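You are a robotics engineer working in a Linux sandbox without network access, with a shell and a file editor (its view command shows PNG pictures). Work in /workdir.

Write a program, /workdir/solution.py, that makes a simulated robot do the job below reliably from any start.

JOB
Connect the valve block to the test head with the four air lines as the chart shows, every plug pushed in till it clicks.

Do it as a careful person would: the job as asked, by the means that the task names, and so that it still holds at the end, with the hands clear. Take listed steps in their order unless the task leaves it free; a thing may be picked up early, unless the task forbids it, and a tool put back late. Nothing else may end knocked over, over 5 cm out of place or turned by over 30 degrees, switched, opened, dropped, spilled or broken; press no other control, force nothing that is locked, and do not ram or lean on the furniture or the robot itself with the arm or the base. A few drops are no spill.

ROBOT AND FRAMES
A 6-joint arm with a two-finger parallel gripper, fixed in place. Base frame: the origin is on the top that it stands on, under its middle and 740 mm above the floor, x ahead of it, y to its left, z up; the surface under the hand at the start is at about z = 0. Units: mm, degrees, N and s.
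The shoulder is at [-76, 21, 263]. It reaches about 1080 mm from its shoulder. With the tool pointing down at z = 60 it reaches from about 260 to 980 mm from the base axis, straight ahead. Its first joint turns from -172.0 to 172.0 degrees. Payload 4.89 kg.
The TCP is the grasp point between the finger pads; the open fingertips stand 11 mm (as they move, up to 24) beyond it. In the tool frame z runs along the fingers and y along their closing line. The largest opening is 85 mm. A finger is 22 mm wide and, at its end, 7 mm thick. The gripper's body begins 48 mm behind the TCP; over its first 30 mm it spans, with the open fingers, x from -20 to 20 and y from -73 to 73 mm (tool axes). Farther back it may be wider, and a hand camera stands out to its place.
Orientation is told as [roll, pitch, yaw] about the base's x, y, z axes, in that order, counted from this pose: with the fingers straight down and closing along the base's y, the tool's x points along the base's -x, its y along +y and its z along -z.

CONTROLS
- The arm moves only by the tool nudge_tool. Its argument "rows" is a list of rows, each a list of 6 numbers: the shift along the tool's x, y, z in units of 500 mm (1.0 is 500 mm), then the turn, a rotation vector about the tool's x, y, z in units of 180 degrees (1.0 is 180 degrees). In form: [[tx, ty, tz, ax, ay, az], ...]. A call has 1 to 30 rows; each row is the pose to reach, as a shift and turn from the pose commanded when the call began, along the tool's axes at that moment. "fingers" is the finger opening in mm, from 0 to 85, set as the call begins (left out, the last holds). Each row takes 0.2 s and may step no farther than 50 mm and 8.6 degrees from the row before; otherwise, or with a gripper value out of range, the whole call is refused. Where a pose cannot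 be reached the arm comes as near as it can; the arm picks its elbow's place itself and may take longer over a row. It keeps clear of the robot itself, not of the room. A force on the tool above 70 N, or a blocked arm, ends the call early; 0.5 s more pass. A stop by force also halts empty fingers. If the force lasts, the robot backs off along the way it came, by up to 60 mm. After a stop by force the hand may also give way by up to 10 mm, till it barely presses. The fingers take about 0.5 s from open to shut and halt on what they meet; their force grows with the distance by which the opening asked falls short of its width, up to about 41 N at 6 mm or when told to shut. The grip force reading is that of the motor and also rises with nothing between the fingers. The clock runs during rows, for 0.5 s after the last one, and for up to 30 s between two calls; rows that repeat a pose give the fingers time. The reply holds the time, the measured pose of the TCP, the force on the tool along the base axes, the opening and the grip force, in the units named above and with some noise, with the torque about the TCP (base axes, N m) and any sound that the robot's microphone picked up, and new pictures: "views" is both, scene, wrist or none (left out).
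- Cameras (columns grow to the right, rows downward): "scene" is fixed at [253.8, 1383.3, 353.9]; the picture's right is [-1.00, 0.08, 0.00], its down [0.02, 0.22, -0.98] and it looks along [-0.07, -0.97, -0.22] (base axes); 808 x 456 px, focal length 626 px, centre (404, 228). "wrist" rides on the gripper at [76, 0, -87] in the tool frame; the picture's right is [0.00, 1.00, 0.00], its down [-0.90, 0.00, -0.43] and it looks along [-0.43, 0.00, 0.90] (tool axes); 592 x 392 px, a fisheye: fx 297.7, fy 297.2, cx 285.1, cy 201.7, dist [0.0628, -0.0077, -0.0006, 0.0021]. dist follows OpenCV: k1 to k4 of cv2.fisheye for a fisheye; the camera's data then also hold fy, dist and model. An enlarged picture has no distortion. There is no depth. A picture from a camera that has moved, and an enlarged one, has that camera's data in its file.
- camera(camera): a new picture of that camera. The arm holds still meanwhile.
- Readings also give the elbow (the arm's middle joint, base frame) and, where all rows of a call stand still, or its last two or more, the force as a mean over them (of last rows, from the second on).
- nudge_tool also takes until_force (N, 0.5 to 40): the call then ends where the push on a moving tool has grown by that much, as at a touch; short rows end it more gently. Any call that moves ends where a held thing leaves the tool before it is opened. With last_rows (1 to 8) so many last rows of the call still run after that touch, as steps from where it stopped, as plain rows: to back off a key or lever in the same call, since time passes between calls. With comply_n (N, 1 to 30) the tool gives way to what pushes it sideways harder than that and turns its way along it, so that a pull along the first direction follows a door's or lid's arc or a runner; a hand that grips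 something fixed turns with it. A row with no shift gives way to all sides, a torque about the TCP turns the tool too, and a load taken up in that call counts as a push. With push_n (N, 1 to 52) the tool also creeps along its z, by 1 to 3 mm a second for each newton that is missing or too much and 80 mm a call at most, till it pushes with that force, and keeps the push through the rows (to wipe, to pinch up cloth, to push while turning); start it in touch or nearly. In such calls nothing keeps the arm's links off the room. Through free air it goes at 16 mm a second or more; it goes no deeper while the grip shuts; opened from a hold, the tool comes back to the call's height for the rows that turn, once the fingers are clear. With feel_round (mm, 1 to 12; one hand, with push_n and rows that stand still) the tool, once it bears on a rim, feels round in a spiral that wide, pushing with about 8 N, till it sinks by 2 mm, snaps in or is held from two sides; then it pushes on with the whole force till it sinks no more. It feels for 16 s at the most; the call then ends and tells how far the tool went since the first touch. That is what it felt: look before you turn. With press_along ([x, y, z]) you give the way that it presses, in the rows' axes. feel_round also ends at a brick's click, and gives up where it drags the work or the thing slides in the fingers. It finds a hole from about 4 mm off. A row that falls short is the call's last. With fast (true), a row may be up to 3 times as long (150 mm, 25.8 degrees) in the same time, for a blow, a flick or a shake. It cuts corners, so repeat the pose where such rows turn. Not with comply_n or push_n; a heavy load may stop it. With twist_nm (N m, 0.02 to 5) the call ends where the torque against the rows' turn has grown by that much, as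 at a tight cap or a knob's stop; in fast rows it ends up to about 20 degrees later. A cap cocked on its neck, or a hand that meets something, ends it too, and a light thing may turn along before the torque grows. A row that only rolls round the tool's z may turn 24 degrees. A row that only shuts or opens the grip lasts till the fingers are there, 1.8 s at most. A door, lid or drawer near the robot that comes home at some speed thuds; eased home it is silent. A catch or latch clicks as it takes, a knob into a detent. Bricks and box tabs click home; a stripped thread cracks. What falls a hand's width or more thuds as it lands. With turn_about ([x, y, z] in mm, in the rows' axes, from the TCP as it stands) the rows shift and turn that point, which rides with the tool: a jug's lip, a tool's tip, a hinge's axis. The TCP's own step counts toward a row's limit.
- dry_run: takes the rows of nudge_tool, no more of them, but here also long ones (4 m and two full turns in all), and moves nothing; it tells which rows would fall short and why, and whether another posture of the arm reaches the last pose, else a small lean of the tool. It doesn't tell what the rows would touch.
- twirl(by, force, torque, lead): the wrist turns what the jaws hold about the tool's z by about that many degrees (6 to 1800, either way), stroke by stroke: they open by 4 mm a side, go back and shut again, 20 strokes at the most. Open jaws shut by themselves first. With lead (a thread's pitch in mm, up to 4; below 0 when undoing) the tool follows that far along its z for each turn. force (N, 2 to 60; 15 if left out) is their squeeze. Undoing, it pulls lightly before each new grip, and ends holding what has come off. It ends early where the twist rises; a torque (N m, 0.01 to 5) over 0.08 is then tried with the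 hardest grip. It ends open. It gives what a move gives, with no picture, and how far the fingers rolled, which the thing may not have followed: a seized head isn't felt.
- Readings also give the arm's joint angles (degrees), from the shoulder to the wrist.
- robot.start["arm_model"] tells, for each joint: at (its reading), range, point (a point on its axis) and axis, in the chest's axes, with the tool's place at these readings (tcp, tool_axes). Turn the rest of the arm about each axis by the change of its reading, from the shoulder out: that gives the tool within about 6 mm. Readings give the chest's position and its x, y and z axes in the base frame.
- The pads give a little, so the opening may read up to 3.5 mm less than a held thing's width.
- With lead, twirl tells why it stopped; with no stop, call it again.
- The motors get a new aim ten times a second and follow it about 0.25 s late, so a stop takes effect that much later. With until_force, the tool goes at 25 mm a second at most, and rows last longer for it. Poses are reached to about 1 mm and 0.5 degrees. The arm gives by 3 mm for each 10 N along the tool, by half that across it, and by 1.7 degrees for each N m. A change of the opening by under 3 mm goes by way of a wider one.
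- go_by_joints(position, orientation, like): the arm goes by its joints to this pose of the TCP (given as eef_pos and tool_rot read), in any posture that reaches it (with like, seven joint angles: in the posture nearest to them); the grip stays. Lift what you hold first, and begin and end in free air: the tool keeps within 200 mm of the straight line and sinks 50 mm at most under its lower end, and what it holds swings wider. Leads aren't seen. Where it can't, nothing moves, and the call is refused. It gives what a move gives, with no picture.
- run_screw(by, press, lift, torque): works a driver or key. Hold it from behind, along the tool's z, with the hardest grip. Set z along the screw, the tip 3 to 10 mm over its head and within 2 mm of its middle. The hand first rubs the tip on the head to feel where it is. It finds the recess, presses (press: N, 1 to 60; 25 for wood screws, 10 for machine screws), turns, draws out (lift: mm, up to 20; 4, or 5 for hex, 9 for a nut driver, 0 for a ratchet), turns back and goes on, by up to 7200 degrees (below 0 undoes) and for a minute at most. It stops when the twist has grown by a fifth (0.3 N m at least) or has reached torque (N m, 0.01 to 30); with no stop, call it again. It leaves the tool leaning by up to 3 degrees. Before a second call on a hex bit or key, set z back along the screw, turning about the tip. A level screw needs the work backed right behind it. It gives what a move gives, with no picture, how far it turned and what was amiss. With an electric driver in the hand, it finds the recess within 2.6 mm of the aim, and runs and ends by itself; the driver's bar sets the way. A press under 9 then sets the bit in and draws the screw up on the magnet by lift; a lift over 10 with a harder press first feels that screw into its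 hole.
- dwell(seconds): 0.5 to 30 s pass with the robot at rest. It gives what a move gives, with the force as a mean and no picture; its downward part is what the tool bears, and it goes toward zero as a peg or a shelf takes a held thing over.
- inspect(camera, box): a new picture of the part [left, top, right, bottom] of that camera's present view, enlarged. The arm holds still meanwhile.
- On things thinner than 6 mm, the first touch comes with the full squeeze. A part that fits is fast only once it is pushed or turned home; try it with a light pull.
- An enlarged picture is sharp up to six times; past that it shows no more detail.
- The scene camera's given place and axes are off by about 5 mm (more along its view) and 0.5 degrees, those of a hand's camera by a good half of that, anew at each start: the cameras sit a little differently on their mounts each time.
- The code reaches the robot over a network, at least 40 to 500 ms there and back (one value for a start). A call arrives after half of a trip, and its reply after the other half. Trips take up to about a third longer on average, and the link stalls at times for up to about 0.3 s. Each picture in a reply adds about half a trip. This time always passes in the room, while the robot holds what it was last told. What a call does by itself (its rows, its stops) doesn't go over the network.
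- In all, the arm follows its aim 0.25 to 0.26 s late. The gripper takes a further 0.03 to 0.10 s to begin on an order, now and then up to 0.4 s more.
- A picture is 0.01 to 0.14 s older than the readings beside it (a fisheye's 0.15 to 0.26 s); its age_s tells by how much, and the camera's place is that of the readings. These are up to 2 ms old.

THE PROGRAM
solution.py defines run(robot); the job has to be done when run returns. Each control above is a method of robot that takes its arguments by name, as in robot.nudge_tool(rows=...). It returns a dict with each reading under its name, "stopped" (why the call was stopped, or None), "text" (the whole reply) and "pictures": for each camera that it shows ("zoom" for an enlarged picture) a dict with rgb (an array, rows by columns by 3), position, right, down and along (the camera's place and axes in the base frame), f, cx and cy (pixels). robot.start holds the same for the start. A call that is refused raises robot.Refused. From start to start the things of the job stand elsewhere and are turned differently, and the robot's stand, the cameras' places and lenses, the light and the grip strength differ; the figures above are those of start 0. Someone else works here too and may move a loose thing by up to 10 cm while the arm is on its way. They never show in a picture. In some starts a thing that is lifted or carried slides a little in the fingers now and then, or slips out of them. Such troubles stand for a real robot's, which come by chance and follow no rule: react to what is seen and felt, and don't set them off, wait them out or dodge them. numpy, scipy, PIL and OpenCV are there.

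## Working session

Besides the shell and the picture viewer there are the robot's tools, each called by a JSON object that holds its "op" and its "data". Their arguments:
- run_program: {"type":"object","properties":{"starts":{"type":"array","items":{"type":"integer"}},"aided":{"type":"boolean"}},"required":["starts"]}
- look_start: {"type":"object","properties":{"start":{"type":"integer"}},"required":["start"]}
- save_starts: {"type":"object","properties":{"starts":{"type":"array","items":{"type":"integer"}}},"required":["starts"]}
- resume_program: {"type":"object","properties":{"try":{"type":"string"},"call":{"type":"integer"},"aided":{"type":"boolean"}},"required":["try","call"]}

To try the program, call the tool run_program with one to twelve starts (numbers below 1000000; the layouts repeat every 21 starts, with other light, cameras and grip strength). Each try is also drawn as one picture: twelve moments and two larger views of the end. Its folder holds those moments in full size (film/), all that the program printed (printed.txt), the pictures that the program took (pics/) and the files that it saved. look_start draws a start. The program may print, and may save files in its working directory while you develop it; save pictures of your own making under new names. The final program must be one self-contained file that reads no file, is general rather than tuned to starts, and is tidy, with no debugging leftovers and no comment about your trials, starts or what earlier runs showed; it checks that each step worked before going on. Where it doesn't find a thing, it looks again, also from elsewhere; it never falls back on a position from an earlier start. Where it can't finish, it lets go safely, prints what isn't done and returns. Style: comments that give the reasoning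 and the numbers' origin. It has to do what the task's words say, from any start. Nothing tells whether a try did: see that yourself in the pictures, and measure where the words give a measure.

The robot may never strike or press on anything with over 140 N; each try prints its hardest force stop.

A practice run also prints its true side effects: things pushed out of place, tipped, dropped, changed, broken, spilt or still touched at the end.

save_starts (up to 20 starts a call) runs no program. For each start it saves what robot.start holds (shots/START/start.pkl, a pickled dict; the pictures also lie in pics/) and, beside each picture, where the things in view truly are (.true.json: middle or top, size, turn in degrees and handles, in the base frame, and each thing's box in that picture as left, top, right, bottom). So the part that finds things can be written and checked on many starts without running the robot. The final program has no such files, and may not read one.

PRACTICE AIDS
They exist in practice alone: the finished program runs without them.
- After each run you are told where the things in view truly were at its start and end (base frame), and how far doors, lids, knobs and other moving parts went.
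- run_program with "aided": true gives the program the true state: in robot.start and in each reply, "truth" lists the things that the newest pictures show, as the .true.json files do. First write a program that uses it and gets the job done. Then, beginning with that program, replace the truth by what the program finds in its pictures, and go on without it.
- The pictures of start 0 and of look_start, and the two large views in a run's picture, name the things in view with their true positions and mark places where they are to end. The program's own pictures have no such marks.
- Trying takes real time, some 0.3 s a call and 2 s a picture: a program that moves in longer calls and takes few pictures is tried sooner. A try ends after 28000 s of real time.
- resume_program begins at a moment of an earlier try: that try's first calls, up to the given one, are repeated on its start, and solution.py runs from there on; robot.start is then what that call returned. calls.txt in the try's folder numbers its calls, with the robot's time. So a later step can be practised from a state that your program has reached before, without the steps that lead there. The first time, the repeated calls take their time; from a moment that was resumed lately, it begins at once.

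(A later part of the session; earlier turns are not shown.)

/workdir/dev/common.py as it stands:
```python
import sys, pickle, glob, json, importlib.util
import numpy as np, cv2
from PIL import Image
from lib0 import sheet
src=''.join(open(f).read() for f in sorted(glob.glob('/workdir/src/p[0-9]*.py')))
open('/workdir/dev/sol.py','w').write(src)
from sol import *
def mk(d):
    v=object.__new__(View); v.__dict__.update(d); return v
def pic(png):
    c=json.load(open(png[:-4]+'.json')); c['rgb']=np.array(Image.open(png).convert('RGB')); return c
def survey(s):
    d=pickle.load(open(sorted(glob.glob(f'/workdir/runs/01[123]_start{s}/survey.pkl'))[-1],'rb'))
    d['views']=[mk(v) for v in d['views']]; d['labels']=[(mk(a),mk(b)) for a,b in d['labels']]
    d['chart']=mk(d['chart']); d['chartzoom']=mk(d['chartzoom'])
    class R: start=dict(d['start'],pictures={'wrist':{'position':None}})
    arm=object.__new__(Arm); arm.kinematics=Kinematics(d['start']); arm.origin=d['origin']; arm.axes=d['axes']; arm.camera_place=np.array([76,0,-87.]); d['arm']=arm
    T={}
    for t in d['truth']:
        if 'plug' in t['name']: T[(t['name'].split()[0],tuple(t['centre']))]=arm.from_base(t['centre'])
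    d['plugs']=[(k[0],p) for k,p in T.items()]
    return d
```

{"op": "run_program", "data": {"starts": [3003,3004,3005,3006,3007,3008,3009,3010,3011,3012,3013,3014]}}

```text
start 3003: the program ran to its end; ended at 523 s after 331 calls; force stops 0; side effects: none; picture: runs/061_start3003/film.png
truly, at the start (base frame, mm): blue air line middle [126.0, 400.0, 5.0]; blue air plug middle [255.0, 645.0, 7.0], turned -26.0 degrees; blue air plug middle [-25.0, 169.0, 7.0], turned 141.0 degrees; yellow air line middle [90.0, 532.0, 4.0]; yellow air plug middle [292.0, 720.0, 7.0], turned -39.0 degrees; yellow air plug middle [-113.0, 344.0, 7.0], turned 131.0 degrees; green air line middle [178.0, 479.0, 9.0]; green air plug middle [337.0, 705.0, 8.0], turned -33.0 degrees; green air plug middle [-9.0, 277.0, 7.0], turned 134.0 degrees; red air line middle [186.0, 495.0, 5.0]; red air plug middle [432.0, 621.0, 7.0], turned 114.0 degrees; red air plug middle [-47.0, 347.0, 7.0], turned -53.0 degrees
truly, at the end (base frame, mm): blue air line middle [70.0, 451.0, 22.0]; blue air plug middle [268.0, 474.0, 40.0], turned -136.0 degrees; blue air plug middle [49.0, 255.0, 40.0], turned -125.0 degrees; yellow air line middle [56.0, 448.0, 23.0]; yellow air plug middle [240.0, 446.0, 40.0], turned -120.0 degrees; yellow air plug middle [105.0, 311.0, 40.0], turned 48.0 degrees; green air line middle [36.0, 426.0, 23.0]; green air plug middle [212.0, 418.0, 40.0], turned -137.0 degrees; green air plug middle [21.0, 227.0, 40.0], turned -136.0 degrees; red air line middle [32.0, 435.0, 21.0]; red air plug middle [184.0, 390.0, 40.0], turned 46.0 degrees; red air plug middle [77.0, 283.0, 40.0], turned 46.0 degrees
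the yellow plug has clicked into the head's first port
the yellow plug has clicked into valve port 2
the red plug has clicked into the head's second port
the red plug has clicked into valve port 4
the green plug has clicked into the head's fourth port
the green plug has clicked into valve port 3
the blue line has been moved to free its plug
the blue line has been moved to free its plug
the blue line has been moved to free its plug
the blue plug has clicked into the head's third port
the blue plug has clicked into valve port 1
all four lines are connected as the chart shows

start 3004: the program ran to its end; ended at 597 s after 382 calls; force stops 0; side effects: none; picture: runs/061_start3004/film.png
truly, at the start (base frame, mm): blue air line middle [349.0, 241.0, 5.0]; blue air plug middle [624.0, 216.0, 7.0], turned 83.0 degrees; blue air plug middle [73.0, 251.0, 7.0], turned -93.0 degrees; yellow air line middle [473.0, 289.0, 4.0]; yellow air plug middle [749.0, 308.0, 7.0], turned -38.0 degrees; yellow air plug middle [196.0, 288.0, 7.0], turned -84.0 degrees; green air line middle [501.0, 209.0, 4.0]; green air plug middle [777.0, 229.0, 7.0], turned 91.0 degrees; green air plug middle [225.0, 192.0, 7.0], turned 90.0 degrees; red air line middle [322.0, 250.0, 4.0]; red air plug middle [597.0, 242.0, 7.0], turned -89.0 degrees; red air plug middle [50.0, 210.0, 7.0], turned -75.0 degrees
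truly, at the end (base frame, mm): blue air line middle [415.0, 269.0, 18.0]; blue air plug middle [575.0, 146.0, 40.0], turned -179.0 degrees; blue air plug middle [265.0, 146.0, 40.0], turned 5.0 degrees; yellow air line middle [415.0, 281.0, 21.0]; yellow air plug middle [535.0, 147.0, 40.0], turned -138.0 degrees; yellow air plug middle [345.0, 146.0, 40.0], turned 2.0 degrees; green air line middle [376.0, 275.0, 21.0]; green air plug middle [495.0, 146.0, 40.0], turned 154.0 degrees; green air plug middle [225.0, 147.0, 39.0], turned -20.0 degrees; red air line middle [373.0, 287.0, 22.0]; red air plug middle [455.0, 147.0, 40.0], turned -8.0 degrees; red air plug middle [305.0, 146.0, 40.0], turned 0.0 degrees
the yellow plug has clicked into the head's first port
the yellow plug has clicked into valve port 2
the blue plug has clicked into the head's third port
the blue line has been moved to free its plug
the blue line has been moved to free its plug
the blue plug has clicked into valve port 1
the red line has been moved to free its plug
the red plug has clicked into valve port 4
the red plug has clicked into the head's second port
the green line has been moved to free its plug
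the green plug has clicked into valve port 3
the green plug has clicked into the head's fourth port
all four lines are connected as the chart shows

start 3005: the program ran to its end; ended at 553 s after 269 calls; force stops 0; side effects: none; picture: runs/061_start3005/film.png
truly, at the start (base frame, mm): blue air line middle [399.0, 326.0, 5.0]; blue air plug middle [662.0, 244.0, 7.0], turned -110.0 degrees; blue air plug middle [128.0, 369.0, 7.0], turned 88.0 degrees; yellow air line middle [512.0, 342.0, 4.0]; yellow air plug middle [784.0, 372.0, 7.0], turned -78.0 degrees; yellow air plug middle [241.0, 380.0, 8.0], turned 130.0 degrees; green air line middle [303.0, 256.0, 4.0]; green air plug middle [580.0, 243.0, 7.0], turned 84.0 degrees; green air plug middle [27.0, 267.0, 7.0], turned 86.0 degrees; red air line middle [491.0, 420.0, 4.0]; red air plug middle [767.0, 438.0, 7.0], turned 91.0 degrees; red air plug middle [214.0, 412.0, 7.0], turned -91.0 degrees; air line chart middle [801.0, 39.0, 133.0], turned -156.0 degrees
truly, at the end (base frame, mm): blue air line middle [411.0, 370.0, 22.0]; blue air plug middle [575.0, 246.0, 40.0], turned -178.0 degrees; blue air plug middle [265.0, 247.0, 40.0], turned 87.0 degrees; yellow air line middle [423.0, 383.0, 24.0]; yellow air plug middle [535.0, 246.0, 40.0], turned 179.0 degrees; yellow air plug middle [345.0, 246.0, 40.0], turned 179.0 degrees; green air line middle [374.0, 374.0, 20.0]; green air plug middle [495.0, 246.0, 40.0], turned 19.0 degrees; green air plug middle [225.0, 246.0, 40.0], turned -165.0 degrees; red air line middle [410.0, 373.0, 41.0]; red air plug middle [455.0, 246.0, 40.0], turned -11.0 degrees; red air plug middle [305.0, 246.0, 39.0], turned 5.0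 degrees
the green line has been moved to free its plug
the red plug has clicked into the head's second port
the red plug has clicked into valve port 4
the yellow line has been moved to free its plug
the blue plug has clicked into the head's third port
the blue plug has clicked into valve port 1
the yellow plug has clicked into the head's first port
the yellow plug has clicked into valve port 2
the green plug has clicked into valve port 3
the green plug has clicked into the head's fourth port
all four lines are connected as the chart shows

start 3006: the program ran to its end; ended at 655 s after 378 calls; force stops 0; side effects: none; picture: runs/061_start3006/film.png
truly, at the start (base frame, mm): blue air line middle [444.0, -397.0, 4.0]; blue air plug middle [676.0, -548.0, 7.0], turned -128.0 degrees; blue air plug middle [215.0, -242.0, 7.0], turned -117.0 degrees; yellow air line middle [370.0, -245.0, 4.0]; yellow air plug middle [565.0, -441.0, 7.0], turned -127.0 degrees; yellow air plug middle [174.0, -49.0, 7.0], turned 43.0 degrees; green air line middle [284.0, -422.0, 4.0]; green air plug middle [488.0, -608.0, 7.0], turned 39.0 degrees; green air plug middle [80.0, -235.0, 7.0], turned 44.0 degrees; red air line middle [376.0, -356.0, 5.0]; red air plug middle [567.0, -556.0, 7.0], turned 44.0 degrees; red air plug middle [196.0, -145.0, 7.0], turned -142.0 degrees
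truly, at the end (base frame, mm): blue air line middle [377.0, -373.0, 26.0]; blue air plug middle [404.0, -550.0, 39.0], turned 147.0 degrees; blue air plug middle [185.0, -332.0, 40.0], turned 116.0 degrees; yellow air line middle [406.0, -368.0, 27.0]; yellow air plug middle [375.0, -522.0, 39.0], turned -27.0 degrees; yellow air plug middle [241.0, -388.0, 40.0], turned 133.0 degrees; green air line middle [355.0, -357.0, 44.0]; green air plug middle [348.0, -495.0, 40.0], turned -45.0 degrees; green air plug middle [156.0, -304.0, 40.0], turned 135.0 degrees; red air line middle [387.0, -358.0, 24.0]; red air plug middle [319.0, -467.0, 40.0], turned 134.0 degrees; red air plug middle [213.0, -361.0, 40.0], turned -45.0 degrees
the yellow line has been moved to free its plug
the yellow plug has clicked into the head's first port
the yellow line has been moved to free its plug
the yellow plug has clicked into valve port 2
the red plug has clicked into the head's second port
the red plug has clicked into valve port 4
the blue plug has clicked into the head's third port
the blue plug has clicked into valve port 1
the green line has been moved to free its plug
the green plug has clicked into valve port 3
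the green line has been moved to free its plug
the green line has been moved to free its plug
the green line has been moved to free its plug
the green plug has clicked into the head's fourth port
all four lines are connected as the chart shows

start 3007: the program ran to its end; ended at 595 s after 282 calls; force stops 0; side effects: none; picture: runs/061_start3007/film.png
truly, at the start (base frame, mm): blue air line middle [610.0, 316.0, 6.0]; blue air plug middle [880.0, 376.0, 7.0], turned -80.0 degrees; blue air plug middle [337.0, 272.0, 8.0], turned -157.0 degrees; yellow air line middle [415.0, 360.0, 4.0]; yellow air plug middle [689.0, 369.0, 7.0], turned 77.0 degrees; yellow air plug middle [139.0, 368.0, 7.0], turned 86.0 degrees; green air line middle [488.0, 220.0, 4.0]; green air plug middle [763.0, 198.0, 7.0], turned 76.0 degrees; green air plug middle [212.0, 243.0, 7.0], turned 82.0 degrees; red air line middle [569.0, 364.0, 5.0]; red air plug middle [838.0, 304.0, 7.0], turned 73.0 degrees; red air plug middle [295.0, 399.0, 7.0], turned -97.0 degrees
truly, at the end (base frame, mm): blue air line middle [518.0, 317.0, 24.0]; blue air plug middle [675.0, 196.0, 40.0], turned 175.0 degrees; blue air plug middle [365.0, 196.0, 40.0], turned -173.0 degrees; yellow air line middle [509.0, 328.0, 25.0]; yellow air plug middle [635.0, 196.0, 40.0], turned -142.0 degrees; yellow air plug middle [445.0, 196.0, 40.0], turned -22.0 degrees; green air line middle [467.0, 327.0, 21.0]; green air plug middle [595.0, 196.0, 40.0], turned 179.0 degrees; green air plug middle [325.0, 196.0, 40.0], turned 5.0 degrees; red air line middle [476.0, 335.0, 23.0]; red air plug middle [555.0, 196.0, 40.0], turned -2.0 degrees; red air plug middle [405.0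, 196.0, 40.0], turned 1.0 degrees
the red plug has clicked into the head's second port
the red plug has clicked into valve port 4
the blue plug has clicked into the head's third port
the blue plug has clicked into valve port 1
the yellow plug has clicked into valve port 2
the yellow plug has clicked into the head's first port
the green line has been moved to free its plug
the green line has been moved to free its plug
the green plug has clicked into the head's fourth port
the green plug has clicked into valve port 3
all four lines are connected as the chart shows

start 3008: the program ran to its end; ended at 443 s after 244 calls; force stops 0; side effects: none; picture: runs/061_start3008/film.png
truly, at the start (base frame, mm): blue air line middle [414.0, 246.0, 4.0]; blue air plug middle [690.0, 266.0, 7.0], turned 91.0 degrees; blue air plug middle [138.0, 226.0, 7.0], turned 93.0 degrees; yellow air line middle [427.0, 338.0, 4.0]; yellow air plug middle [685.0, 411.0, 7.0], turned 118.0 degrees; yellow air plug middle [152.0, 324.0, 7.0], turned 89.0 degrees; green air line middle [574.0, 301.0, 4.0]; green air plug middle [851.0, 289.0, 7.0], turned 83.0 degrees; green air plug middle [298.0, 318.0, 7.0], turned -95.0 degrees; red air line middle [495.0, 340.0, 5.0]; red air plug middle [770.0, 324.0, 7.0], turned -93.0 degrees; red air plug middle [219.0, 356.0, 7.0], turned 89.0 degrees
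truly, at the end (base frame, mm): blue air line middle [511.0, 320.0, 20.0]; blue air plug middle [675.0, 196.0, 40.0], turned 180.0 degrees; blue air plug middle [365.0, 197.0, 40.0], turned 2.0 degrees; yellow air line middle [511.0, 329.0, 22.0]; yellow air plug middle [635.0, 196.0, 40.0], turned -172.0 degrees; yellow air plug middle [445.0, 197.0, 40.0], turned 2.0 degrees; green air line middle [471.0, 323.0, 20.0]; green air plug middle [595.0, 196.0, 40.0], turned -180.0 degrees; green air plug middle [325.0, 196.0, 40.0], turned 174.0 degrees; red air line middle [473.0, 337.0, 25.0]; red air plug middle [555.0, 196.0, 40.0], turned -179.0 degrees; red air plug middle [405.0, 196.0, 40.0], turned 1.0 degrees
the red plug has clicked into the head's second port
the red line has been moved to free its plug
the yellow plug has clicked into valve port 2
the yellow plug has clicked into the head's first port
the red plug has clicked into valve port 4
the green plug has clicked into the head's fourth port
the green plug has clicked into valve port 3
the blue plug has clicked into the head's third port
the blue plug has clicked into valve port 1
all four lines are connected as the chart shows

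start 3009: the program ran to its end; ended at 766 s after 367 calls; force stops 0; side effects: none; picture: runs/061_start3009/film.png
truly, at the start (base frame, mm): blue air line middle [353.0, -385.0, 36.0]; blue air plug middle [198.0, -572.0, 96.0], turned -66.0 degrees; blue air plug middle [402.0, -125.0, 7.0], turned 174.0 degrees; yellow air line middle [496.0, -506.0, 4.0]; yellow air plug middle [511.0, -782.0, 7.0], turned -169.0 degrees; yellow air plug middle [481.0, -230.0, 7.0], turned 1.0 degrees; green air line middle [320.0, -395.0, 4.0]; green air plug middle [350.0, -670.0, 7.0], turned -4.0 degrees; green air plug middle [291.0, -120.0, 7.0], turned 2.0 degrees; red air line middle [376.0, -513.0, 4.0]; red air plug middle [424.0, -785.0, 7.0], turned 4.0 degrees; red air plug middle [329.0, -241.0, 7.0], turned -168.0 degrees
truly, at the end (base frame, mm): blue air line middle [394.0, -420.0, 25.0]; blue air plug middle [296.0, -574.0, 40.0], turned 92.0 degrees; blue air plug middle [296.0, -265.0, 40.0], turned 90.0 degrees; yellow air line middle [433.0, -424.0, 19.0]; yellow air plug middle [296.0, -535.0, 40.0], turned 111.0 degrees; yellow air plug middle [296.0, -345.0, 40.0], turned -86.0 degrees; green air line middle [320.0, -375.0, 12.0]; green air plug middle [297.0, -496.0, 41.0], turned -68.0 degrees; green air plug middle [308.0, -119.0, 7.0], turned -3.0 degrees; red air line middle [434.0, -350.0, 26.0]; red air plug middle [296.0, -455.0, 40.0], turned -133.0 degrees; red air plug middle [296.0, -305.0, 40.0], turned -91.0 degrees
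the blue line has been moved to free its plug
the red line has been moved to free its plug
the yellow plug has clicked into the head's first port
the yellow plug has clicked into valve port 2
the blue line has been moved to free its plug
the blue plug has clicked into valve port 1
the blue line has been moved to free its plug
the blue plug has clicked into the head's third port
the red plug has clicked into valve port 4
the red plug has clicked into the head's second port
the green plug has clicked into valve port 3
stopped: no plug is left that can be seen and gripped
not done: the green line isn't in the head's fourth port

start 3010: the program ran to its end; ended at 532 s after 266 calls; force stops 0; side effects: none; picture: runs/061_start3010/film.png
truly, at the start (base frame, mm): blue air line middle [685.0, 280.0, 5.0]; blue air plug middle [961.0, 262.0, 7.0], turned -93.0 degrees; blue air plug middle [410.0, 291.0, 7.0], turned 91.0 degrees; yellow air line middle [551.0, 400.0, 4.0]; yellow air plug middle [827.0, 416.0, 7.0], turned -79.0 degrees; yellow air plug middle [275.0, 384.0, 7.0], turned 91.0 degrees; green air line middle [657.0, 276.0, 4.0]; green air plug middle [928.0, 331.0, 7.0], turned -77.0 degrees; green air plug middle [384.0, 231.0, 7.0], turned 89.0 degrees; red air line middle [656.0, 351.0, 4.0]; red air plug middle [931.0, 378.0, 7.0], turned 93.0 degrees; red air plug middle [381.0, 324.0, 7.0], turned -84.0 degrees
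truly, at the end (base frame, mm): blue air line middle [564.0, 320.0, 19.0]; blue air plug middle [725.0, 196.0, 40.0], turned -178.0 degrees; blue air plug middle [415.0, 196.0, 40.0], turned 179.0 degrees; yellow air line middle [565.0, 331.0, 21.0]; yellow air plug middle [685.0, 197.0, 40.0], turned -92.0 degrees; yellow air plug middle [495.0, 196.0, 40.0], turned 6.0 degrees; green air line middle [524.0, 326.0, 21.0]; green air plug middle [645.0, 197.0, 40.0], turned 97.0 degrees; green air plug middle [375.0, 196.0, 39.0], turned -16.0 degrees; red air line middle [523.0, 337.0, 23.0]; red air plug middle [605.0, 196.0, 40.0], turned -10.0 degrees; red air plug middle [455.0, 196.0, 40.0], turned 2.0 degrees
the green line has been moved to free its plug
the yellow plug has clicked into valve port 2
the yellow plug has clicked into the head's first port
the red plug has clicked into the head's second port
the red plug has clicked into valve port 4
the blue plug has clicked into valve port 1
the blue line has been moved to free its plug
the blue plug has clicked into the head's third port
the green plug has clicked into valve port 3
the green plug has clicked into the head's fourth port
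all four lines are connected as the chart shows

start 3011: the program ran to its end; ended at 504 s after 285 calls; force stops 0; side effects: none; picture: runs/061_start3011/film.png
truly, at the start (base frame, mm): blue air line middle [515.0, 290.0, 4.0]; blue air plug middle [790.0, 290.0, 7.0], turned 87.0 degrees; blue air plug middle [250.0, 237.0, 7.0], turned 108.0 degrees; yellow air line middle [417.0, 233.0, 8.0]; yellow air plug middle [691.0, 196.0, 7.0], turned 90.0 degrees; yellow air plug middle [151.0, 308.0, 7.0], turned -112.0 degrees; green air line middle [623.0, 249.0, 4.0]; green air plug middle [898.0, 259.0, 7.0], turned 89.0 degrees; green air plug middle [351.0, 210.0, 7.0], turned 101.0 degrees; red air line middle [679.0, 337.0, 4.0]; red air plug middle [955.0, 350.0, 7.0], turned 89.0 degrees; red air plug middle [403.0, 325.0, 7.0], turned -86.0 degrees
truly, at the end (base frame, mm): blue air line middle [581.0, 319.0, 21.0]; blue air plug middle [725.0, 196.0, 40.0], turned -78.0 degrees; blue air plug middle [415.0, 196.0, 40.0], turned 176.0 degrees; yellow air line middle [595.0, 320.0, 21.0]; yellow air plug middle [685.0, 196.0, 40.0], turned 0.0 degrees; yellow air plug middle [494.0, 197.0, 40.0], turned -180.0 degrees; green air line middle [506.0, 326.0, 20.0]; green air plug middle [645.0, 196.0, 40.0], turned -2.0 degrees; green air plug middle [375.0, 196.0, 40.0], turned -2.0 degrees; red air line middle [544.0, 337.0, 23.0]; red air plug middle [605.0, 196.0, 40.0], turned -174.0 degrees; red air plug middle [455.0, 196.0, 40.0], turned 0.0 degrees
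the yellow line has been moved to free its plug
the green line has been moved to free its plug
the red line has been moved to free its plug
the red plug has clicked into the head's second port
the red plug has clicked into valve port 4
the blue plug has clicked into valve port 1
the blue plug has clicked into the head's third port
the green plug has clicked into valve port 3
the yellow plug has clicked into the head's first port
the green plug has clicked into the head's fourth port
the yellow plug has clicked into valve port 2
all four lines are connected as the chart shows

start 3012: the program ran to its end; ended at 545 s after 329 calls; force stops 0; side effects: none; picture: runs/061_start3012/film.png
truly, at the start (base frame, mm): blue air line middle [411.0, 219.0, 10.0]; blue air plug middle [683.0, 191.0, 7.0], turned 75.0 degrees; blue air plug middle [138.0, 197.0, 8.0], turned -110.0 degrees; yellow air line middle [520.0, 389.0, 4.0]; yellow air plug middle [797.0, 382.0, 7.0], turned -84.0 degrees; yellow air plug middle [244.0, 397.0, 7.0], turned 87.0 degrees; green air line middle [364.0, 221.0, 8.0]; green air plug middle [638.0, 228.0, 8.0], turned -170.0 degrees; green air plug middle [94.0, 179.0, 7.0], turned 97.0 degrees; red air line middle [488.0, 242.0, 4.0]; red air plug middle [764.0, 261.0, 7.0], turned 92.0 degrees; red air plug middle [212.0, 225.0, 7.0], turned -68.0 degrees
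truly, at the end (base frame, mm): blue air line middle [407.0, 314.0, 22.0]; blue air plug middle [575.0, 196.0, 40.0], turned 0.0 degrees; blue air plug middle [265.0, 197.0, 40.0], turned 1.0 degrees; yellow air line middle [404.0, 325.0, 24.0]; yellow air plug middle [535.0, 196.0, 40.0], turned -162.0 degrees; yellow air plug middle [344.0, 196.0, 40.0], turned 6.0 degrees; green air line middle [363.0, 326.0, 23.0]; green air plug middle [495.0, 196.0, 40.0], turned -180.0 degrees; green air plug middle [225.0, 196.0, 40.0], turned -179.0 degrees; red air line middle [389.0, 335.0, 25.0]; red air plug middle [456.0, 196.0, 40.0], turned 174.0 degrees; red air plug middle [305.0, 196.0, 40.0], turned -175.0 degrees
the yellow plug has clicked into the head's first port
the yellow plug has clicked into valve port 2
the red line has been moved to free its plug
the red plug has clicked into the head's second port
the red plug has clicked into valve port 4
the blue line has been moved to free its plug
the blue plug has clicked into valve port 1
the green plug has clicked into the head's fourth port
the blue plug has clicked into the head's third port
the green plug has clicked into valve port 3
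all four lines are connected as the chart shows

start 3013: the program ran to its end; ended at 520 s after 250 calls; force stops 0; side effects: none; picture: runs/061_start3013/film.png
truly, at the start (base frame, mm): blue air line middle [390.0, -511.0, 4.0]; blue air plug middle [387.0, -787.0, 7.0], turned -4.0 degrees; blue air plug middle [393.0, -234.0, 7.0], turned -2.0 degrees; yellow air line middle [463.0, -412.0, 4.0]; yellow air plug middle [485.0, -687.0, 7.0], turned 3.0 degrees; yellow air plug middle [418.0, -141.0, 7.0], turned 13.0 degrees; green air line middle [357.0, -492.0, 4.0]; green air plug middle [352.0, -768.0, 7.0], turned -10.0 degrees; green air plug middle [363.0, -216.0, 7.0], turned -5.0 degrees; red air line middle [459.0, -465.0, 5.0]; red air plug middle [422.0, -734.0, 7.0], turned 179.0 degrees; red air plug middle [565.0, -214.0, -8.0], turned 39.0 degrees
truly, at the end (base frame, mm): blue air line middle [420.0, -515.0, 19.0]; blue air plug middle [296.0, -675.0, 40.0], turned -99.0 degrees; blue air plug middle [296.0, -365.0, 40.0], turned 87.0 degrees; yellow air line middle [426.0, -507.0, 23.0]; yellow air plug middle [296.0, -635.0, 40.0], turned 96.0 degrees; yellow air plug middle [296.0, -445.0, 40.0], turned -90.0 degrees; green air line middle [427.0, -463.0, 20.0]; green air plug middle [296.0, -595.0, 40.0], turned 91.0 degrees; green air plug middle [296.0, -325.0, 40.0], turned -82.0 degrees; red air line middle [436.0, -470.0, 21.0]; red air plug middle [296.0, -555.0, 40.0], turned 179.0 degrees; red air plug middle [296.0, -405.0, 40.0], turned -89.0 degrees
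the red line has been moved to free its plug
the red plug has clicked into valve port 4
the red plug has clicked into the head's second port
the yellow plug has clicked into valve port 2
the yellow plug has clicked into the head's first port
the blue plug has clicked into valve port 1
the blue plug has clicked into the head's third port
the green plug has clicked into the head's fourth port
the green plug has clicked into valve port 3
all four lines are connected as the chart shows

start 3014: the program ran to its end; ended at 1011 s after 560 calls; force stops 0; side effects: none; picture: runs/061_start3014/film.png
truly, at the start (base frame, mm): blue air line middle [472.0, 314.0, 4.0]; blue air plug middle [748.0, 307.0, 7.0], turned 85.0 degrees; blue air plug middle [195.0, 322.0, 7.0], turned 87.0 degrees; yellow air line middle [345.0, 448.0, 4.0]; yellow air plug middle [622.0, 448.0, 7.0], turned -82.0 degrees; yellow air plug middle [69.0, 449.0, 7.0], turned 88.0 degrees; green air line middle [449.0, 262.0, 4.0]; green air plug middle [724.0, 239.0, 7.0], turned 77.0 degrees; green air plug middle [173.0, 287.0, 7.0], turned 82.0 degrees; red air line middle [454.0, 421.0, 4.0]; red air plug middle [730.0, 426.0, 7.0], turned 88.0 degrees; red air plug middle [177.0, 417.0, 7.0], turned -88.0 degrees
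truly, at the end (base frame, mm): blue air line middle [417.0, 371.0, 18.0]; blue air plug middle [575.0, 246.0, 40.0], turned -174.0 degrees; blue air plug middle [265.0, 246.0, 40.0], turned 37.0 degrees; yellow air line middle [435.0, 385.0, 20.0]; yellow air plug middle [535.0, 246.0, 40.0], turned -170.0 degrees; yellow air plug middle [345.0, 247.0, 40.0], turned 10.0 degrees; green air line middle [202.0, 370.0, 26.0]; green air plug middle [225.0, 247.0, 40.0], turned -2.0 degrees; green air plug middle [255.0, 259.0, 8.0], turned 176.0 degrees; red air line middle [373.0, 387.0, 22.0]; red air plug middle [455.0, 246.0, 40.0], turned -75.0 degrees; red air plug middle [305.0, 246.0, 40.0], turned 1.0 degrees
the yellow plug has clicked into valve port 2
the yellow plug has clicked into the head's first port
the red plug has clicked into the head's second port
the red plug has clicked into valve port 4
the blue plug has clicked into the head's third port
the blue plug has clicked into valve port 1
the green line has been moved to free its plug
the green line has been moved to free its plug
the green line has been moved to free its plug
the green line has been moved to free its plug
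the green line has been moved to free its plug
the green plug has clicked into the head's fourth port
the green line has been moved to free its plug
the green line has been moved to free its plug
the green line has been moved to free its plug
the green line has been moved to free its plug
stopped: no plug is left that can be seen and gripped
not done: the green line isn't in valve port 3
```

```bash
cd /workdir && ls runs/061_start3009 runs/061_start3009/pics | head -30; ls runs/061_start3009/pics | wc -l; tail -60 runs/061_start3009/calls.txt | cut -c1-200
```

```text
runs/061_start3009:
calls.txt
film
film.png
pics
printed.txt
solution.py

runs/061_start3009/pics:
000_scene.json
000_scene.png
000_wrist.json
000_wrist.png
001_zoom.json
001_zoom.png
005_wrist.json
005_wrist.png
006_zoom.json
006_zoom.png
008_wrist.json
008_wrist.png
010_wrist.json
010_wrist.png
012_zoom.json
012_zoom.png
014_wrist.json
014_wrist.png
016_wrist.json
016_wrist.png
017_zoom.json
224
308 642.2 s nudge_tool
309 643.8 s dry_run
310 648.2 s nudge_tool
311 648.7 s dry_run
312 650.3 s nudge_tool
313 651.0 s dry_run
314 651.1 s dry_run
315 652.6 s nudge_tool
316 653.6 s nudge_tool
317 655.0 s nudge_tool
318 656.5 s nudge_tool
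319 661.2 s nudge_tool
320 662.4 s nudge_tool
321 662.7 s inspect
322 663.6 s nudge_tool
323 664.5 s nudge_tool
324 668.7 s nudge_tool
325 671.1 s nudge_tool
326 673.0 s nudge_tool
327 673.9 s nudge_tool
328 674.0 s dry_run
329 676.5 s nudge_tool
330 677.0 s dry_run
331 682.1 s nudge_tool
332 683.7 s nudge_tool
333 684.2 s dry_run
334 689.3 s nudge_tool
335 691.0 s nudge_tool
336 693.3 s dry_run
337 694.8 s nudge_tool
338 695.3 s dry_run
339 700.5 s nudge_tool
340 702.1 s nudge_tool
341 702.7 s dry_run
342 707.7 s nudge_tool
343 709.4 s nudge_tool
344 712.4 s dry_run
345 713.6 s nudge_tool
346 714.2 s dry_run
347 719.2 s nudge_tool
348 720.9 s nudge_tool
349 721.5 s dry_run
350 726.6 s nudge_tool
351 728.2 s nudge_tool
352 730.9 s dry_run
353 732.2 s nudge_tool
354 732.8 s dry_run
355 737.9 s nudge_tool
356 739.5 s nudge_tool
357 740.2 s dry_run
358 745.2 s nudge_tool
359 746.9 s nudge_tool
360 749.5 s dry_run
361 750.8 s nudge_tool
362 751.4 s dry_run
363 756.4 s nudge_tool
364 758.1 s nudge_tool
365 758.6 s dry_run
366 763.7 s nudge_tool
367 765.4 s nudge_tool
```

View /workdir/runs/061_start3009/film.png

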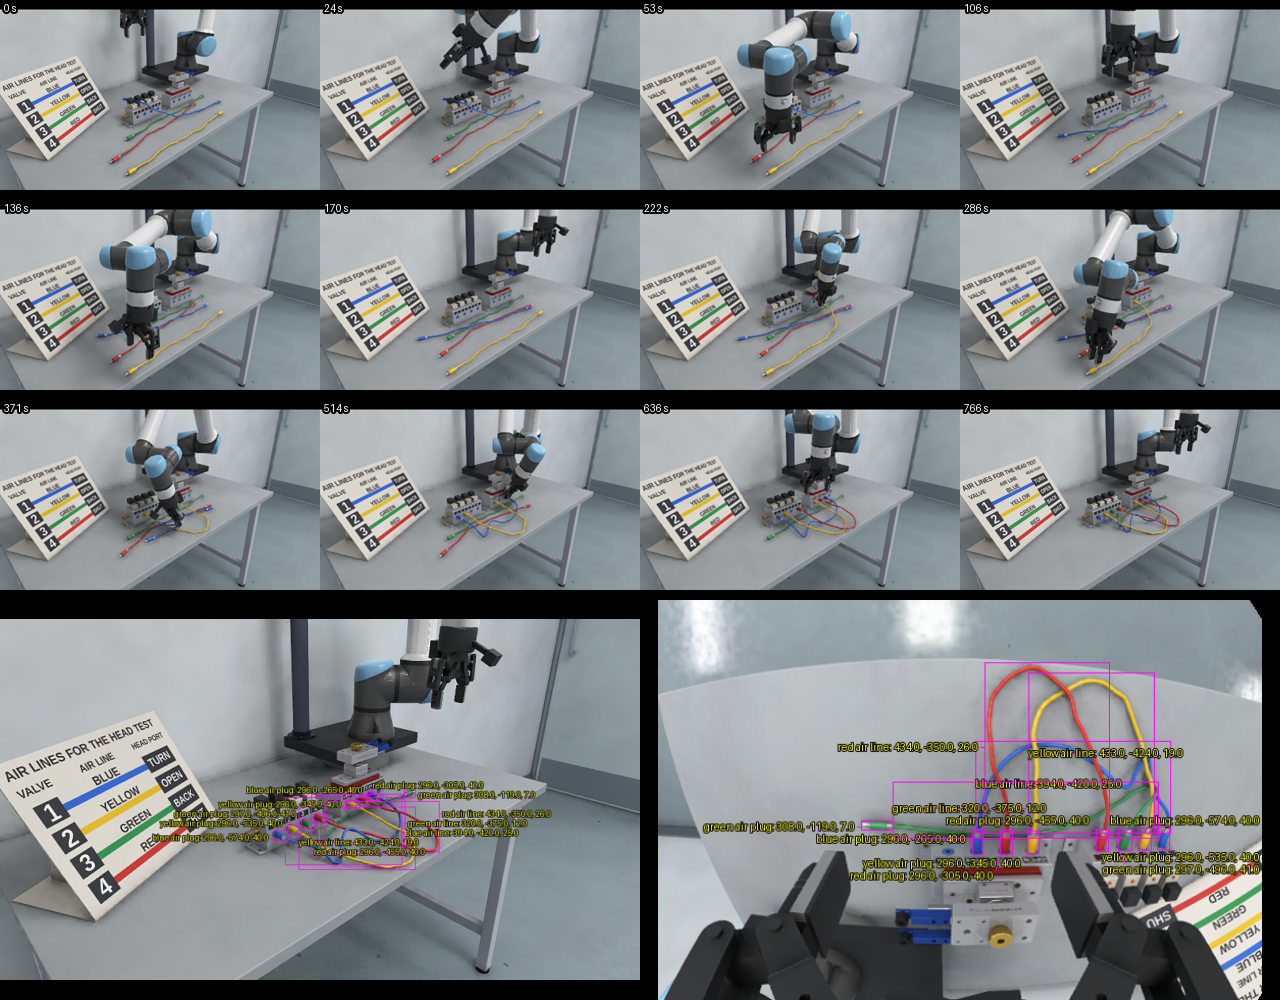

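View /workdir/runs/061_start3014/film.png

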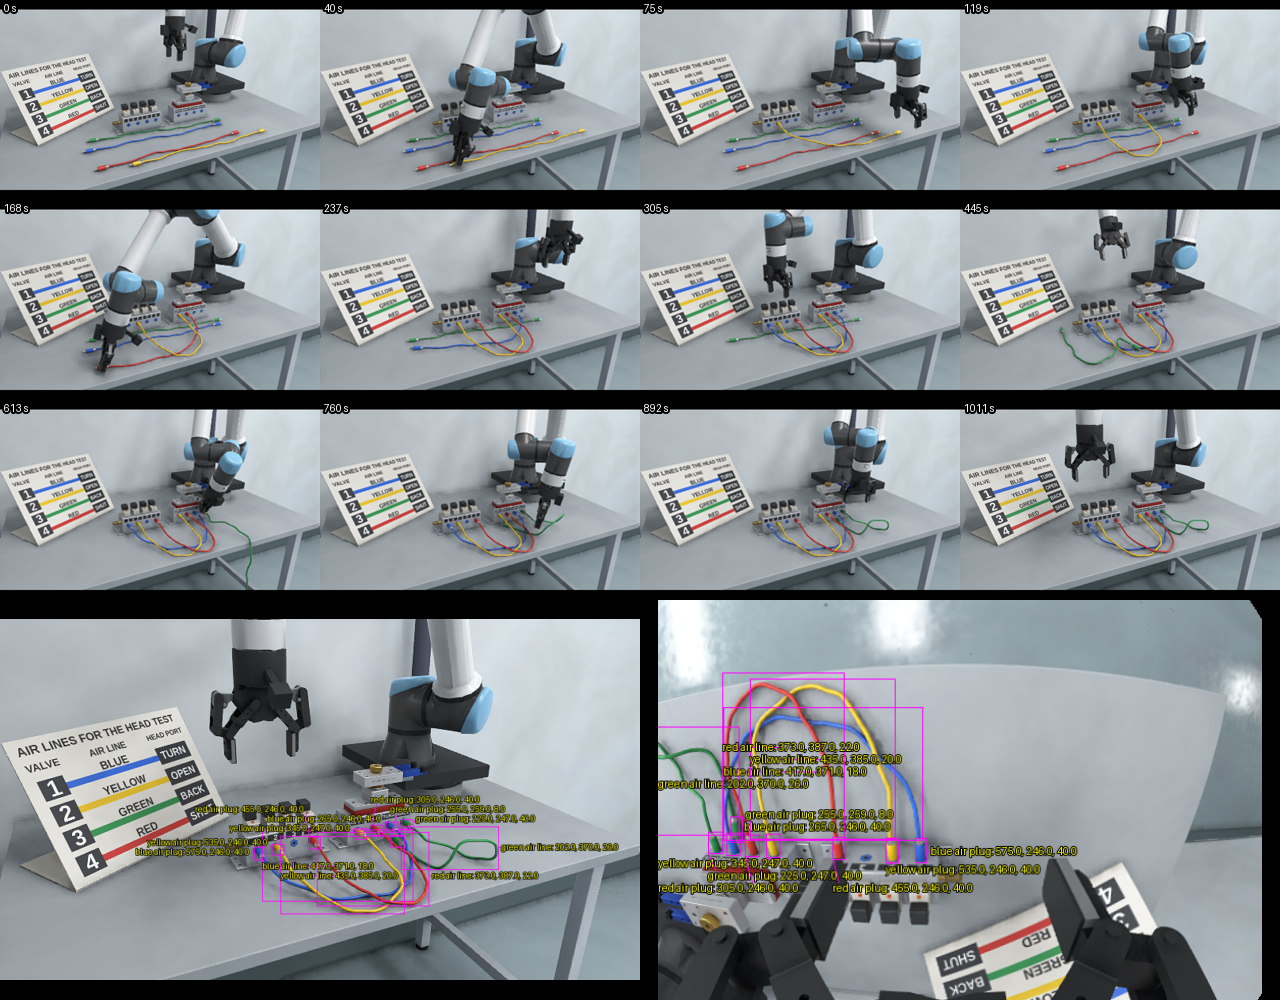

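```bash
cd /workdir && ls dev && cat dev/x_v2.py && cat dev/show.py && cat dev/w20.py && cat dev/build.sh && nproc
```

```text
a.png
b.png
base0.py
build.sh
charts.pkl
close.pkl
close2.pkl
common.py
cross.pkl
dry_rows.pkl
e1.py
ed.py
frames.pkl
inhand.pkl
lib0.py
lines.pkl
m1.py
m2.py
m3.py
m4.py
m5.py
m6.py
m7.py
m8.py
m9.py
mkresume.py
n1.py
n2.py
n3.py
n4.py
n5.py
n6.py
n7.py
order.pkl
q1.py
q2.py
q3.py
r1.py
r2.py
r3.py
r4.py
r5.py
s1.py
s2.py
s3.py
scenes0.png
scenes1.png
scenes2.png
scenes3.png
sh.py
shots.py
show.py
sol.py
t1.py
tows_new.pkl
tows_old.pkl
tows_v9.pkl
u1.py
u2.py
u3.py
v1.py
v2.py
v3.py
v4.py
v5.py
v6.py
v7.py
v8.py
w1.py
w10.py
w11.py
w12.py
w13.py
w14.py
w15.py
w16.py
w16.txt
w17.py
w18.py
w19.py
w2.py
w20.py
w21.py
w22.py
w23.py
w23.txt
w24.py
w25.py
w3.py
w4.py
w5.py
w6.py
w7.py
w8.py
w9.py
x_c2.py
x_cal.py
x_collect.py
x_film.py
x_force.py
x_hang.py
x_prep.py
x_t1.py
x_t2.py
x_t3.py
x_t4.py
x_v1.py
x_v2.py


import pickle, time
LOG = []
_Job = dict(vars(Job))
_take = Arm.take


def P(v):
    return "(" + " ".join(f"{a:.0f}" for a in v) + ")"


def take(self, reply):
    _take(self, reply)
    for key in reply:
        if "leant" in key:
            print("     !!! t", round(reply["t"]), key, P(self.p), P(hand_angles(self.R)))
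    self.calls = getattr(self, "calls", 0) + 1
    if getattr(self, "verbose", None) is not None:
        self.verbose.append((self.p, self.R, self.force, self.gap, reply.get("heard"), self.stopped))
    elif reply.get("heard") or self.stopped:
        print("     t", round(reply["t"]), "heard", reply.get("heard"), "stop", str(self.stopped)[:60], "F", P(self.force), "at", P(self.p), "gap", self.gap)


Arm.take = take


def survey(self):
    _Job["survey"](self)
    LOG.append(dict(kind="survey", t=self.arm.reply["t"], seated=set(self.seated), lines={c: (l.points, [(p.middle, p.axis) for p in l.plugs]) for c, l in self.lines.items()}))
    pickle.dump(LOG, open("log.pkl", "wb"))


def connect(self, task):
    LOG.append(dict(kind="connect", colour=task.line.colour, port=task.port, course=task.course))
    t = self.arm.reply["t"]
    r = _Job["connect"](self, task)
    LOG[-1]["result"] = r
    if r is not None or self.arm.reply["t"] > t:
        print(f"  t{t:.0f} connect", task.line.colour, task.port, P(task.plug.middle), round(heading_of(task.plug.axis)), "->", r)
    return r


def tow(self, task):
    t = self.arm.reply["t"]
    r = _Job["tow"](self, task)
    print(f"  t{t:.0f} tow", task.line.colour, task.port, P(task.course[0]), "seen" if task.plug else "unseen", "->", r)
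    return r


def dev_tow(self, task, tow):
    LOG.append(dict(kind="tow", colour=task.line.colour, course=task.course, at=tow.thing.middle, shift=tow.shift, spin=tow.spin, after=tow.after, tied=task.tied))
    print("     by", P(tow.thing.middle), "w", tow.width, "shift", P(tow.shift[:2]), tow.spin, "lift", round(tow.lift), round(tow.height), "score", round(tow.score), not tow.partial)


def grip(self, picks, width):
    seen = []
    def each():
        for p in picks:
            seen.append(p)
            yield p
    r = _Job["grip"](self, each(), width)
    if not r:
        print("     at", P(self.arm.p), end="")
        print("     grip ->", r, len(seen), [(round(hand_angles(p.grip[1])[1]), round(p.room, 1), p.opening) for p in seen[-1:]])
    self.last_pick = r
    return r


def holds(self, width):
    r = _Job["holds"](self, width)
    if not r:
        print("     gap", self.arm.gap, "for", width)
    return r


def look_closely(self, *a):
    r = _Job["look_closely"](self, *a)
    if r is None:
        print("     close look failed", a[0], P(a[1].middle), "t", round(self.arm.reply["t"]))
    return r


def tip_in_hand(self, colour, plug, port):
    r = _Job["tip_in_hand"](self, colour, plug, port)
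    self.slip = None if r is None else (self.arm.R @ (r - plug.middle - STEM_END * plug.axis)).round(1)[1:].tolist()
    if r is None:
        print("     no plug seen in hand t", round(self.arm.reply["t"]))
    return r


def push_in(self, port, tip, R):
    arm = self.arm
    arm.verbose = []
    r = _Job["push_in"](self, port, tip, R)
    log, arm.verbose = arm.verbose, None
    out = [f"[{' '.join(f'{a:.1f}' for a in p + Rr @ tip - PORTS[port])} F{-F[1]:.0f}{' ' + str(h) if h else ''}]" for p, Rr, F, g, h, st in log if (p + Rr @ tip)[1] > -2 or st or h]
    print("     lean", round(hand_angles(self.last_pick.grip[1])[1]), "room", round(self.last_pick.room, 1), "slip", self.slip, *out)
    return r


def tasks(self):
    r = _Job["tasks"](self)
    LOG.append(dict(kind="costs", costs=[(t.line.colour, t.port, round(c)) for c, t in self.dev_costs]))
    return r


for f in (tasks, survey, connect, tow, dev_tow, grip, holds, look_closely, tip_in_hand, push_in):
    setattr(Job, f.__name__, f)
MOST_STEPS = 40
_print = print


def print(*a, **k):
    with open("dev.txt", "a") as f:
        _print(*a, **k, file=f)
    if str(a[0]).startswith(("all ", "not done", "stopped", "a step")) or "come out" in str(a[0]):
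        _print(*a, **k)


_run = run


def run(robot):
    _prepare = Job.prepare
    def prepare(self):
        _prepare(self)
        print("bench", self.arm.origin.round(1), heading_of(self.arm.axes[:, 0]).round(2), self.arm.camera_error.round(2), {c[0]: tuple(map(int, p)) for c, p in self.wiring.items()})
        LOG.append(dict(kind="bench", origin=self.arm.origin, axes=self.arm.axes, err=self.arm.camera_error, chart=self.room.chart, wiring=self.wiring, start={k: v for k, v in robot.start.items() if k != "pictures"}))
    Job.prepare = prepare
    try:
        _run(robot)
    finally:
        pickle.dump(LOG, open("log.pkl", "wb"))
import sys,pickle,numpy as np,cv2
from lib0 import sheet
RGB=dict(red=(230,0,0),yellow=(200,170,0),green=(0,150,0),blue=(0,60,255))
def top(p): return (int((p[0]+380)*.38),int((100-p[1])*.38))
ims=[]
for f in sys.argv[1:]:
    log=pickle.load(open(f'runs/{f}/log.pkl','rb')); im=None
    for e in log:
        if e['kind']=='survey':
            im=np.full((165,375,3),255,np.uint8); ims.append(im); im[-1]=0; im[:,-1]=0
            for a,b in ((-22,142),(208,375)): cv2.rectangle(im,top((a,0)),top((b,58)),(150,150,150))
            cv2.line(im,top((-430,-258)),top((700,-258)),(0,0,0))
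            for c,(pts,plugs) in e['lines'].items():
                for p in pts: cv2.circle(im,top(p),0,RGB[c],-1)
                for m,a in plugs: cv2.line(im,top(m-13*a),top(m+13*a),RGB[c],3); cv2.line(im,top(m),top(m+26*a),(0,0,0),1)
            cv2.putText(im,f"{f.split('start')[1]} t{e['t']:.0f}",(3,14),0,.45,(0,0,0))
        elif e['kind']=='connect' and e.get('result') is not None:
            cv2.circle(im,top(e['course'][0]),10,(0,0,0) if e['result'] else (255,0,255),1)
        elif e['kind']=='tow':
            cv2.arrowedLine(im,top(e['at']),top(e['at']+e['shift']),(0,0,0),1)
            cv2.polylines(im,[np.array([top(a) for a in e['after']])],False,(255,0,255),1); cv2.circle(im,top(e['after'][0]),4,RGB[e['colour']],1)
    while len(ims)%4: ims.append(np.full((165,375,3),230,np.uint8))
sheet(ims,'dev/a.png',4)
from u1 import *
import sys
np.set_printoptions(precision=0,suppress=True,linewidth=170)
for a in sys.argv[1:]:
    run,t=a.split(':'); job=job_at(run,float(t))
    print(a,[(l.colour[0],o.colour[0],np.array(l.lies_on(o))[:,:2].tolist()) for l in job.lines.values() for o in job.lines.values() if l is not o and l.lies_on(o)])
    job.tasks()
    for c,T in job.dev_costs:
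        print('  ',T.line.colour,T.port,'cost',round(c),'harm',round(job.harm(T)),'jostle1',round(job.jostling(T,T.outcome())),'pick',job.rough_pick(T) is not None)
cd /workdir; cat src/p*.py dev/x_v2.py > solution.py; python -c "import ast;ast.parse(open('solution.py').read())"; date
2
```

```bash
cd /workdir && sh dev/build.sh && cat dev/u1.py && cat dev/ed.py
```

```text
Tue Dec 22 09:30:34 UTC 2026
from common import *
def load(run):
    log=pickle.load(open(f'runs/{run}/log.pkl','rb')); b=log[0]
    arm=object.__new__(Arm); arm.kinematics=Kinematics(b['start']); arm.origin=b['origin']; arm.axes=b['axes']; arm.camera_error=b['err']
    arm.mount=object.__new__(View); arm.mount.pos=np.array([76,0,-87.])
    room=Room(arm); room.chart=b['chart']; room.margin=15
    return log,arm,room
def mkline(c,d):
    l=object.__new__(Line); l.colour=c; l.points=d[0]; l.plugs=[Plug(m,a) for m,a in d[1]]; return l
def job_at(run,t):
    log,arm,room=load(run); e=min([e for e in log if e['kind']=='survey'],key=lambda e:abs(e['t']-t))
    job=object.__new__(Job); job.arm=arm; job.room=room; job.seated=set(e['seated']); job.wiring=log[0]['wiring']
    job.towed=[[] for _ in range(8)]; job.idle=0; job.random=np.random.default_rng(0); job.efforts=[0]*8; job.misses=[0]*8; job.lines={}; job.planner=Planner(room); job.note_lines([mkline(c,d) for c,d in e['lines'].items()]); return job
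if __name__=='__main__':
    np.set_printoptions(precision=0,suppress=True,linewidth=170)
    job=job_at('025_start21',433); arm,room=job.arm,job.room
    print('shoulder',arm.from_base(arm.kinematics.shoulder), vars(arm.kinematics))
    T=job.tasks()[0]; th=T.line.piece(np.array([130,-136,4.])); print(th)
    for rev in (False,True):
      for lean in (22,-22):
        p,R=holding(th,hold(rev,lean,3,HALF_PAD+8*np.sin(np.radians(lean)))); f=arm.solve(p,R)
        print(rev,lean,p,hand_angles(R),None if f is None else (f[0],f[1],room.distance(f[1])), room.clearance(p,R,15))
    job=job_at('025_start25',454); arm,room=job.arm,job.room
    print('shoulder',arm.from_base(arm.kinematics.shoulder))
    T=[t for t in job.tasks() if t.port==7][0]
    for pk in job.planner.to_port(T,T.plug,job.balls_round(T),-1):
        print(hand_angles(pk.grip[1]),pk.pose[0])
        for p,R in [pk.pose]+pk.path[:5]:
            q,pts=arm.solve(p,R); hp=p+hand_points(14)@R.T
            print('  ',p,hand_angles(R),q,round(room.clearance(p,R,14)),box_distance(hp,BLOCKS).min().round(),box_distance(arm.to_base(hp),STAND).min().round(),arm.to_base(pts[0]),arm.to_base(p+R@[76,0,-100]))
def edit(f, *pairs):
    s=open(f).read()
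    for a,b in pairs:
        assert s.count(a)==1,(f,a,s.count(a))
        s=s.replace(a,b)
    open(f,'w').write(s)
```

{"op": "run_program", "data": {"starts": [3009,3014]}}

```text
start 3009: the program ran to its end; ended at 654 s after 328 calls; force stops 0; side effects: none; picture: runs/062_start3009/film.png
truly, at the start (base frame, mm): blue air line middle [353.0, -385.0, 36.0]; blue air plug middle [198.0, -572.0, 96.0], turned -66.0 degrees; blue air plug middle [402.0, -125.0, 7.0], turned 174.0 degrees; yellow air line middle [496.0, -506.0, 4.0]; yellow air plug middle [511.0, -782.0, 7.0], turned -169.0 degrees; yellow air plug middle [481.0, -230.0, 7.0], turned 1.0 degrees; green air line middle [320.0, -395.0, 4.0]; green air plug middle [350.0, -670.0, 7.0], turned -4.0 degrees; green air plug middle [291.0, -120.0, 7.0], turned 2.0 degrees; red air line middle [376.0, -513.0, 4.0]; red air plug middle [424.0, -785.0, 7.0], turned 4.0 degrees; red air plug middle [329.0, -241.0, 7.0], turned -168.0 degrees
truly, at the end (base frame, mm): blue air line middle [419.0, -415.0, 21.0]; blue air plug middle [296.0, -574.0, 40.0], turned 90.0 degrees; blue air plug middle [296.0, -265.0, 40.0], turned -94.0 degrees; yellow air line middle [430.0, -412.0, 22.0]; yellow air plug middle [296.0, -535.0, 40.0], turned -101.0 degrees; yellow air plug middle [296.0, -345.0, 40.0], turned -87.0 degrees; green air line middle [426.0, -372.0, 20.0]; green air plug middle [296.0, -495.0, 40.0], turned -45.0 degrees; green air plug middle [297.0, -225.0, 40.0], turned 90.0 degrees; red air line middle [437.0, -372.0, 25.0]; red air plug middle [296.0, -455.0, 40.0], turned 91.0 degrees; red air plug middle [296.0, -305.0, 40.0], turned -90.0 degrees
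all four lines are connected as the chart shows

start 3014: the program ran to its end; ended at 414 s after 255 calls; force stops 0; side effects: none; picture: runs/062_start3014/film.png
truly, at the start (base frame, mm): blue air line middle [472.0, 314.0, 4.0]; blue air plug middle [748.0, 307.0, 7.0], turned 85.0 degrees; blue air plug middle [195.0, 322.0, 7.0], turned 87.0 degrees; yellow air line middle [345.0, 448.0, 4.0]; yellow air plug middle [622.0, 448.0, 7.0], turned -82.0 degrees; yellow air plug middle [69.0, 449.0, 7.0], turned 88.0 degrees; green air line middle [449.0, 262.0, 4.0]; green air plug middle [724.0, 239.0, 7.0], turned 77.0 degrees; green air plug middle [173.0, 287.0, 7.0], turned 82.0 degrees; red air line middle [454.0, 421.0, 4.0]; red air plug middle [730.0, 426.0, 7.0], turned 88.0 degrees; red air plug middle [177.0, 417.0, 7.0], turned -88.0 degrees
truly, at the end (base frame, mm): blue air line middle [413.0, 369.0, 19.0]; blue air plug middle [575.0, 246.0, 40.0], turned -178.0 degrees; blue air plug middle [265.0, 246.0, 40.0], turned 2.0 degrees; yellow air line middle [409.0, 379.0, 21.0]; yellow air plug middle [535.0, 246.0, 40.0], turned -77.0 degrees; yellow air plug middle [345.0, 246.0, 40.0], turned 2.0 degrees; green air line middle [369.0, 375.0, 20.0]; green air plug middle [495.0, 246.0, 40.0], turned 9.0 degrees; green air plug middle [225.0, 246.0, 40.0], turned -177.0 degrees; red air line middle [372.0, 387.0, 24.0]; red air plug middle [455.0, 246.0, 40.0], turned 136.0 degrees; red air plug middle [305.0, 246.0, 40.0], turned 0.0 degrees
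all four lines are connected as the chart shows
```

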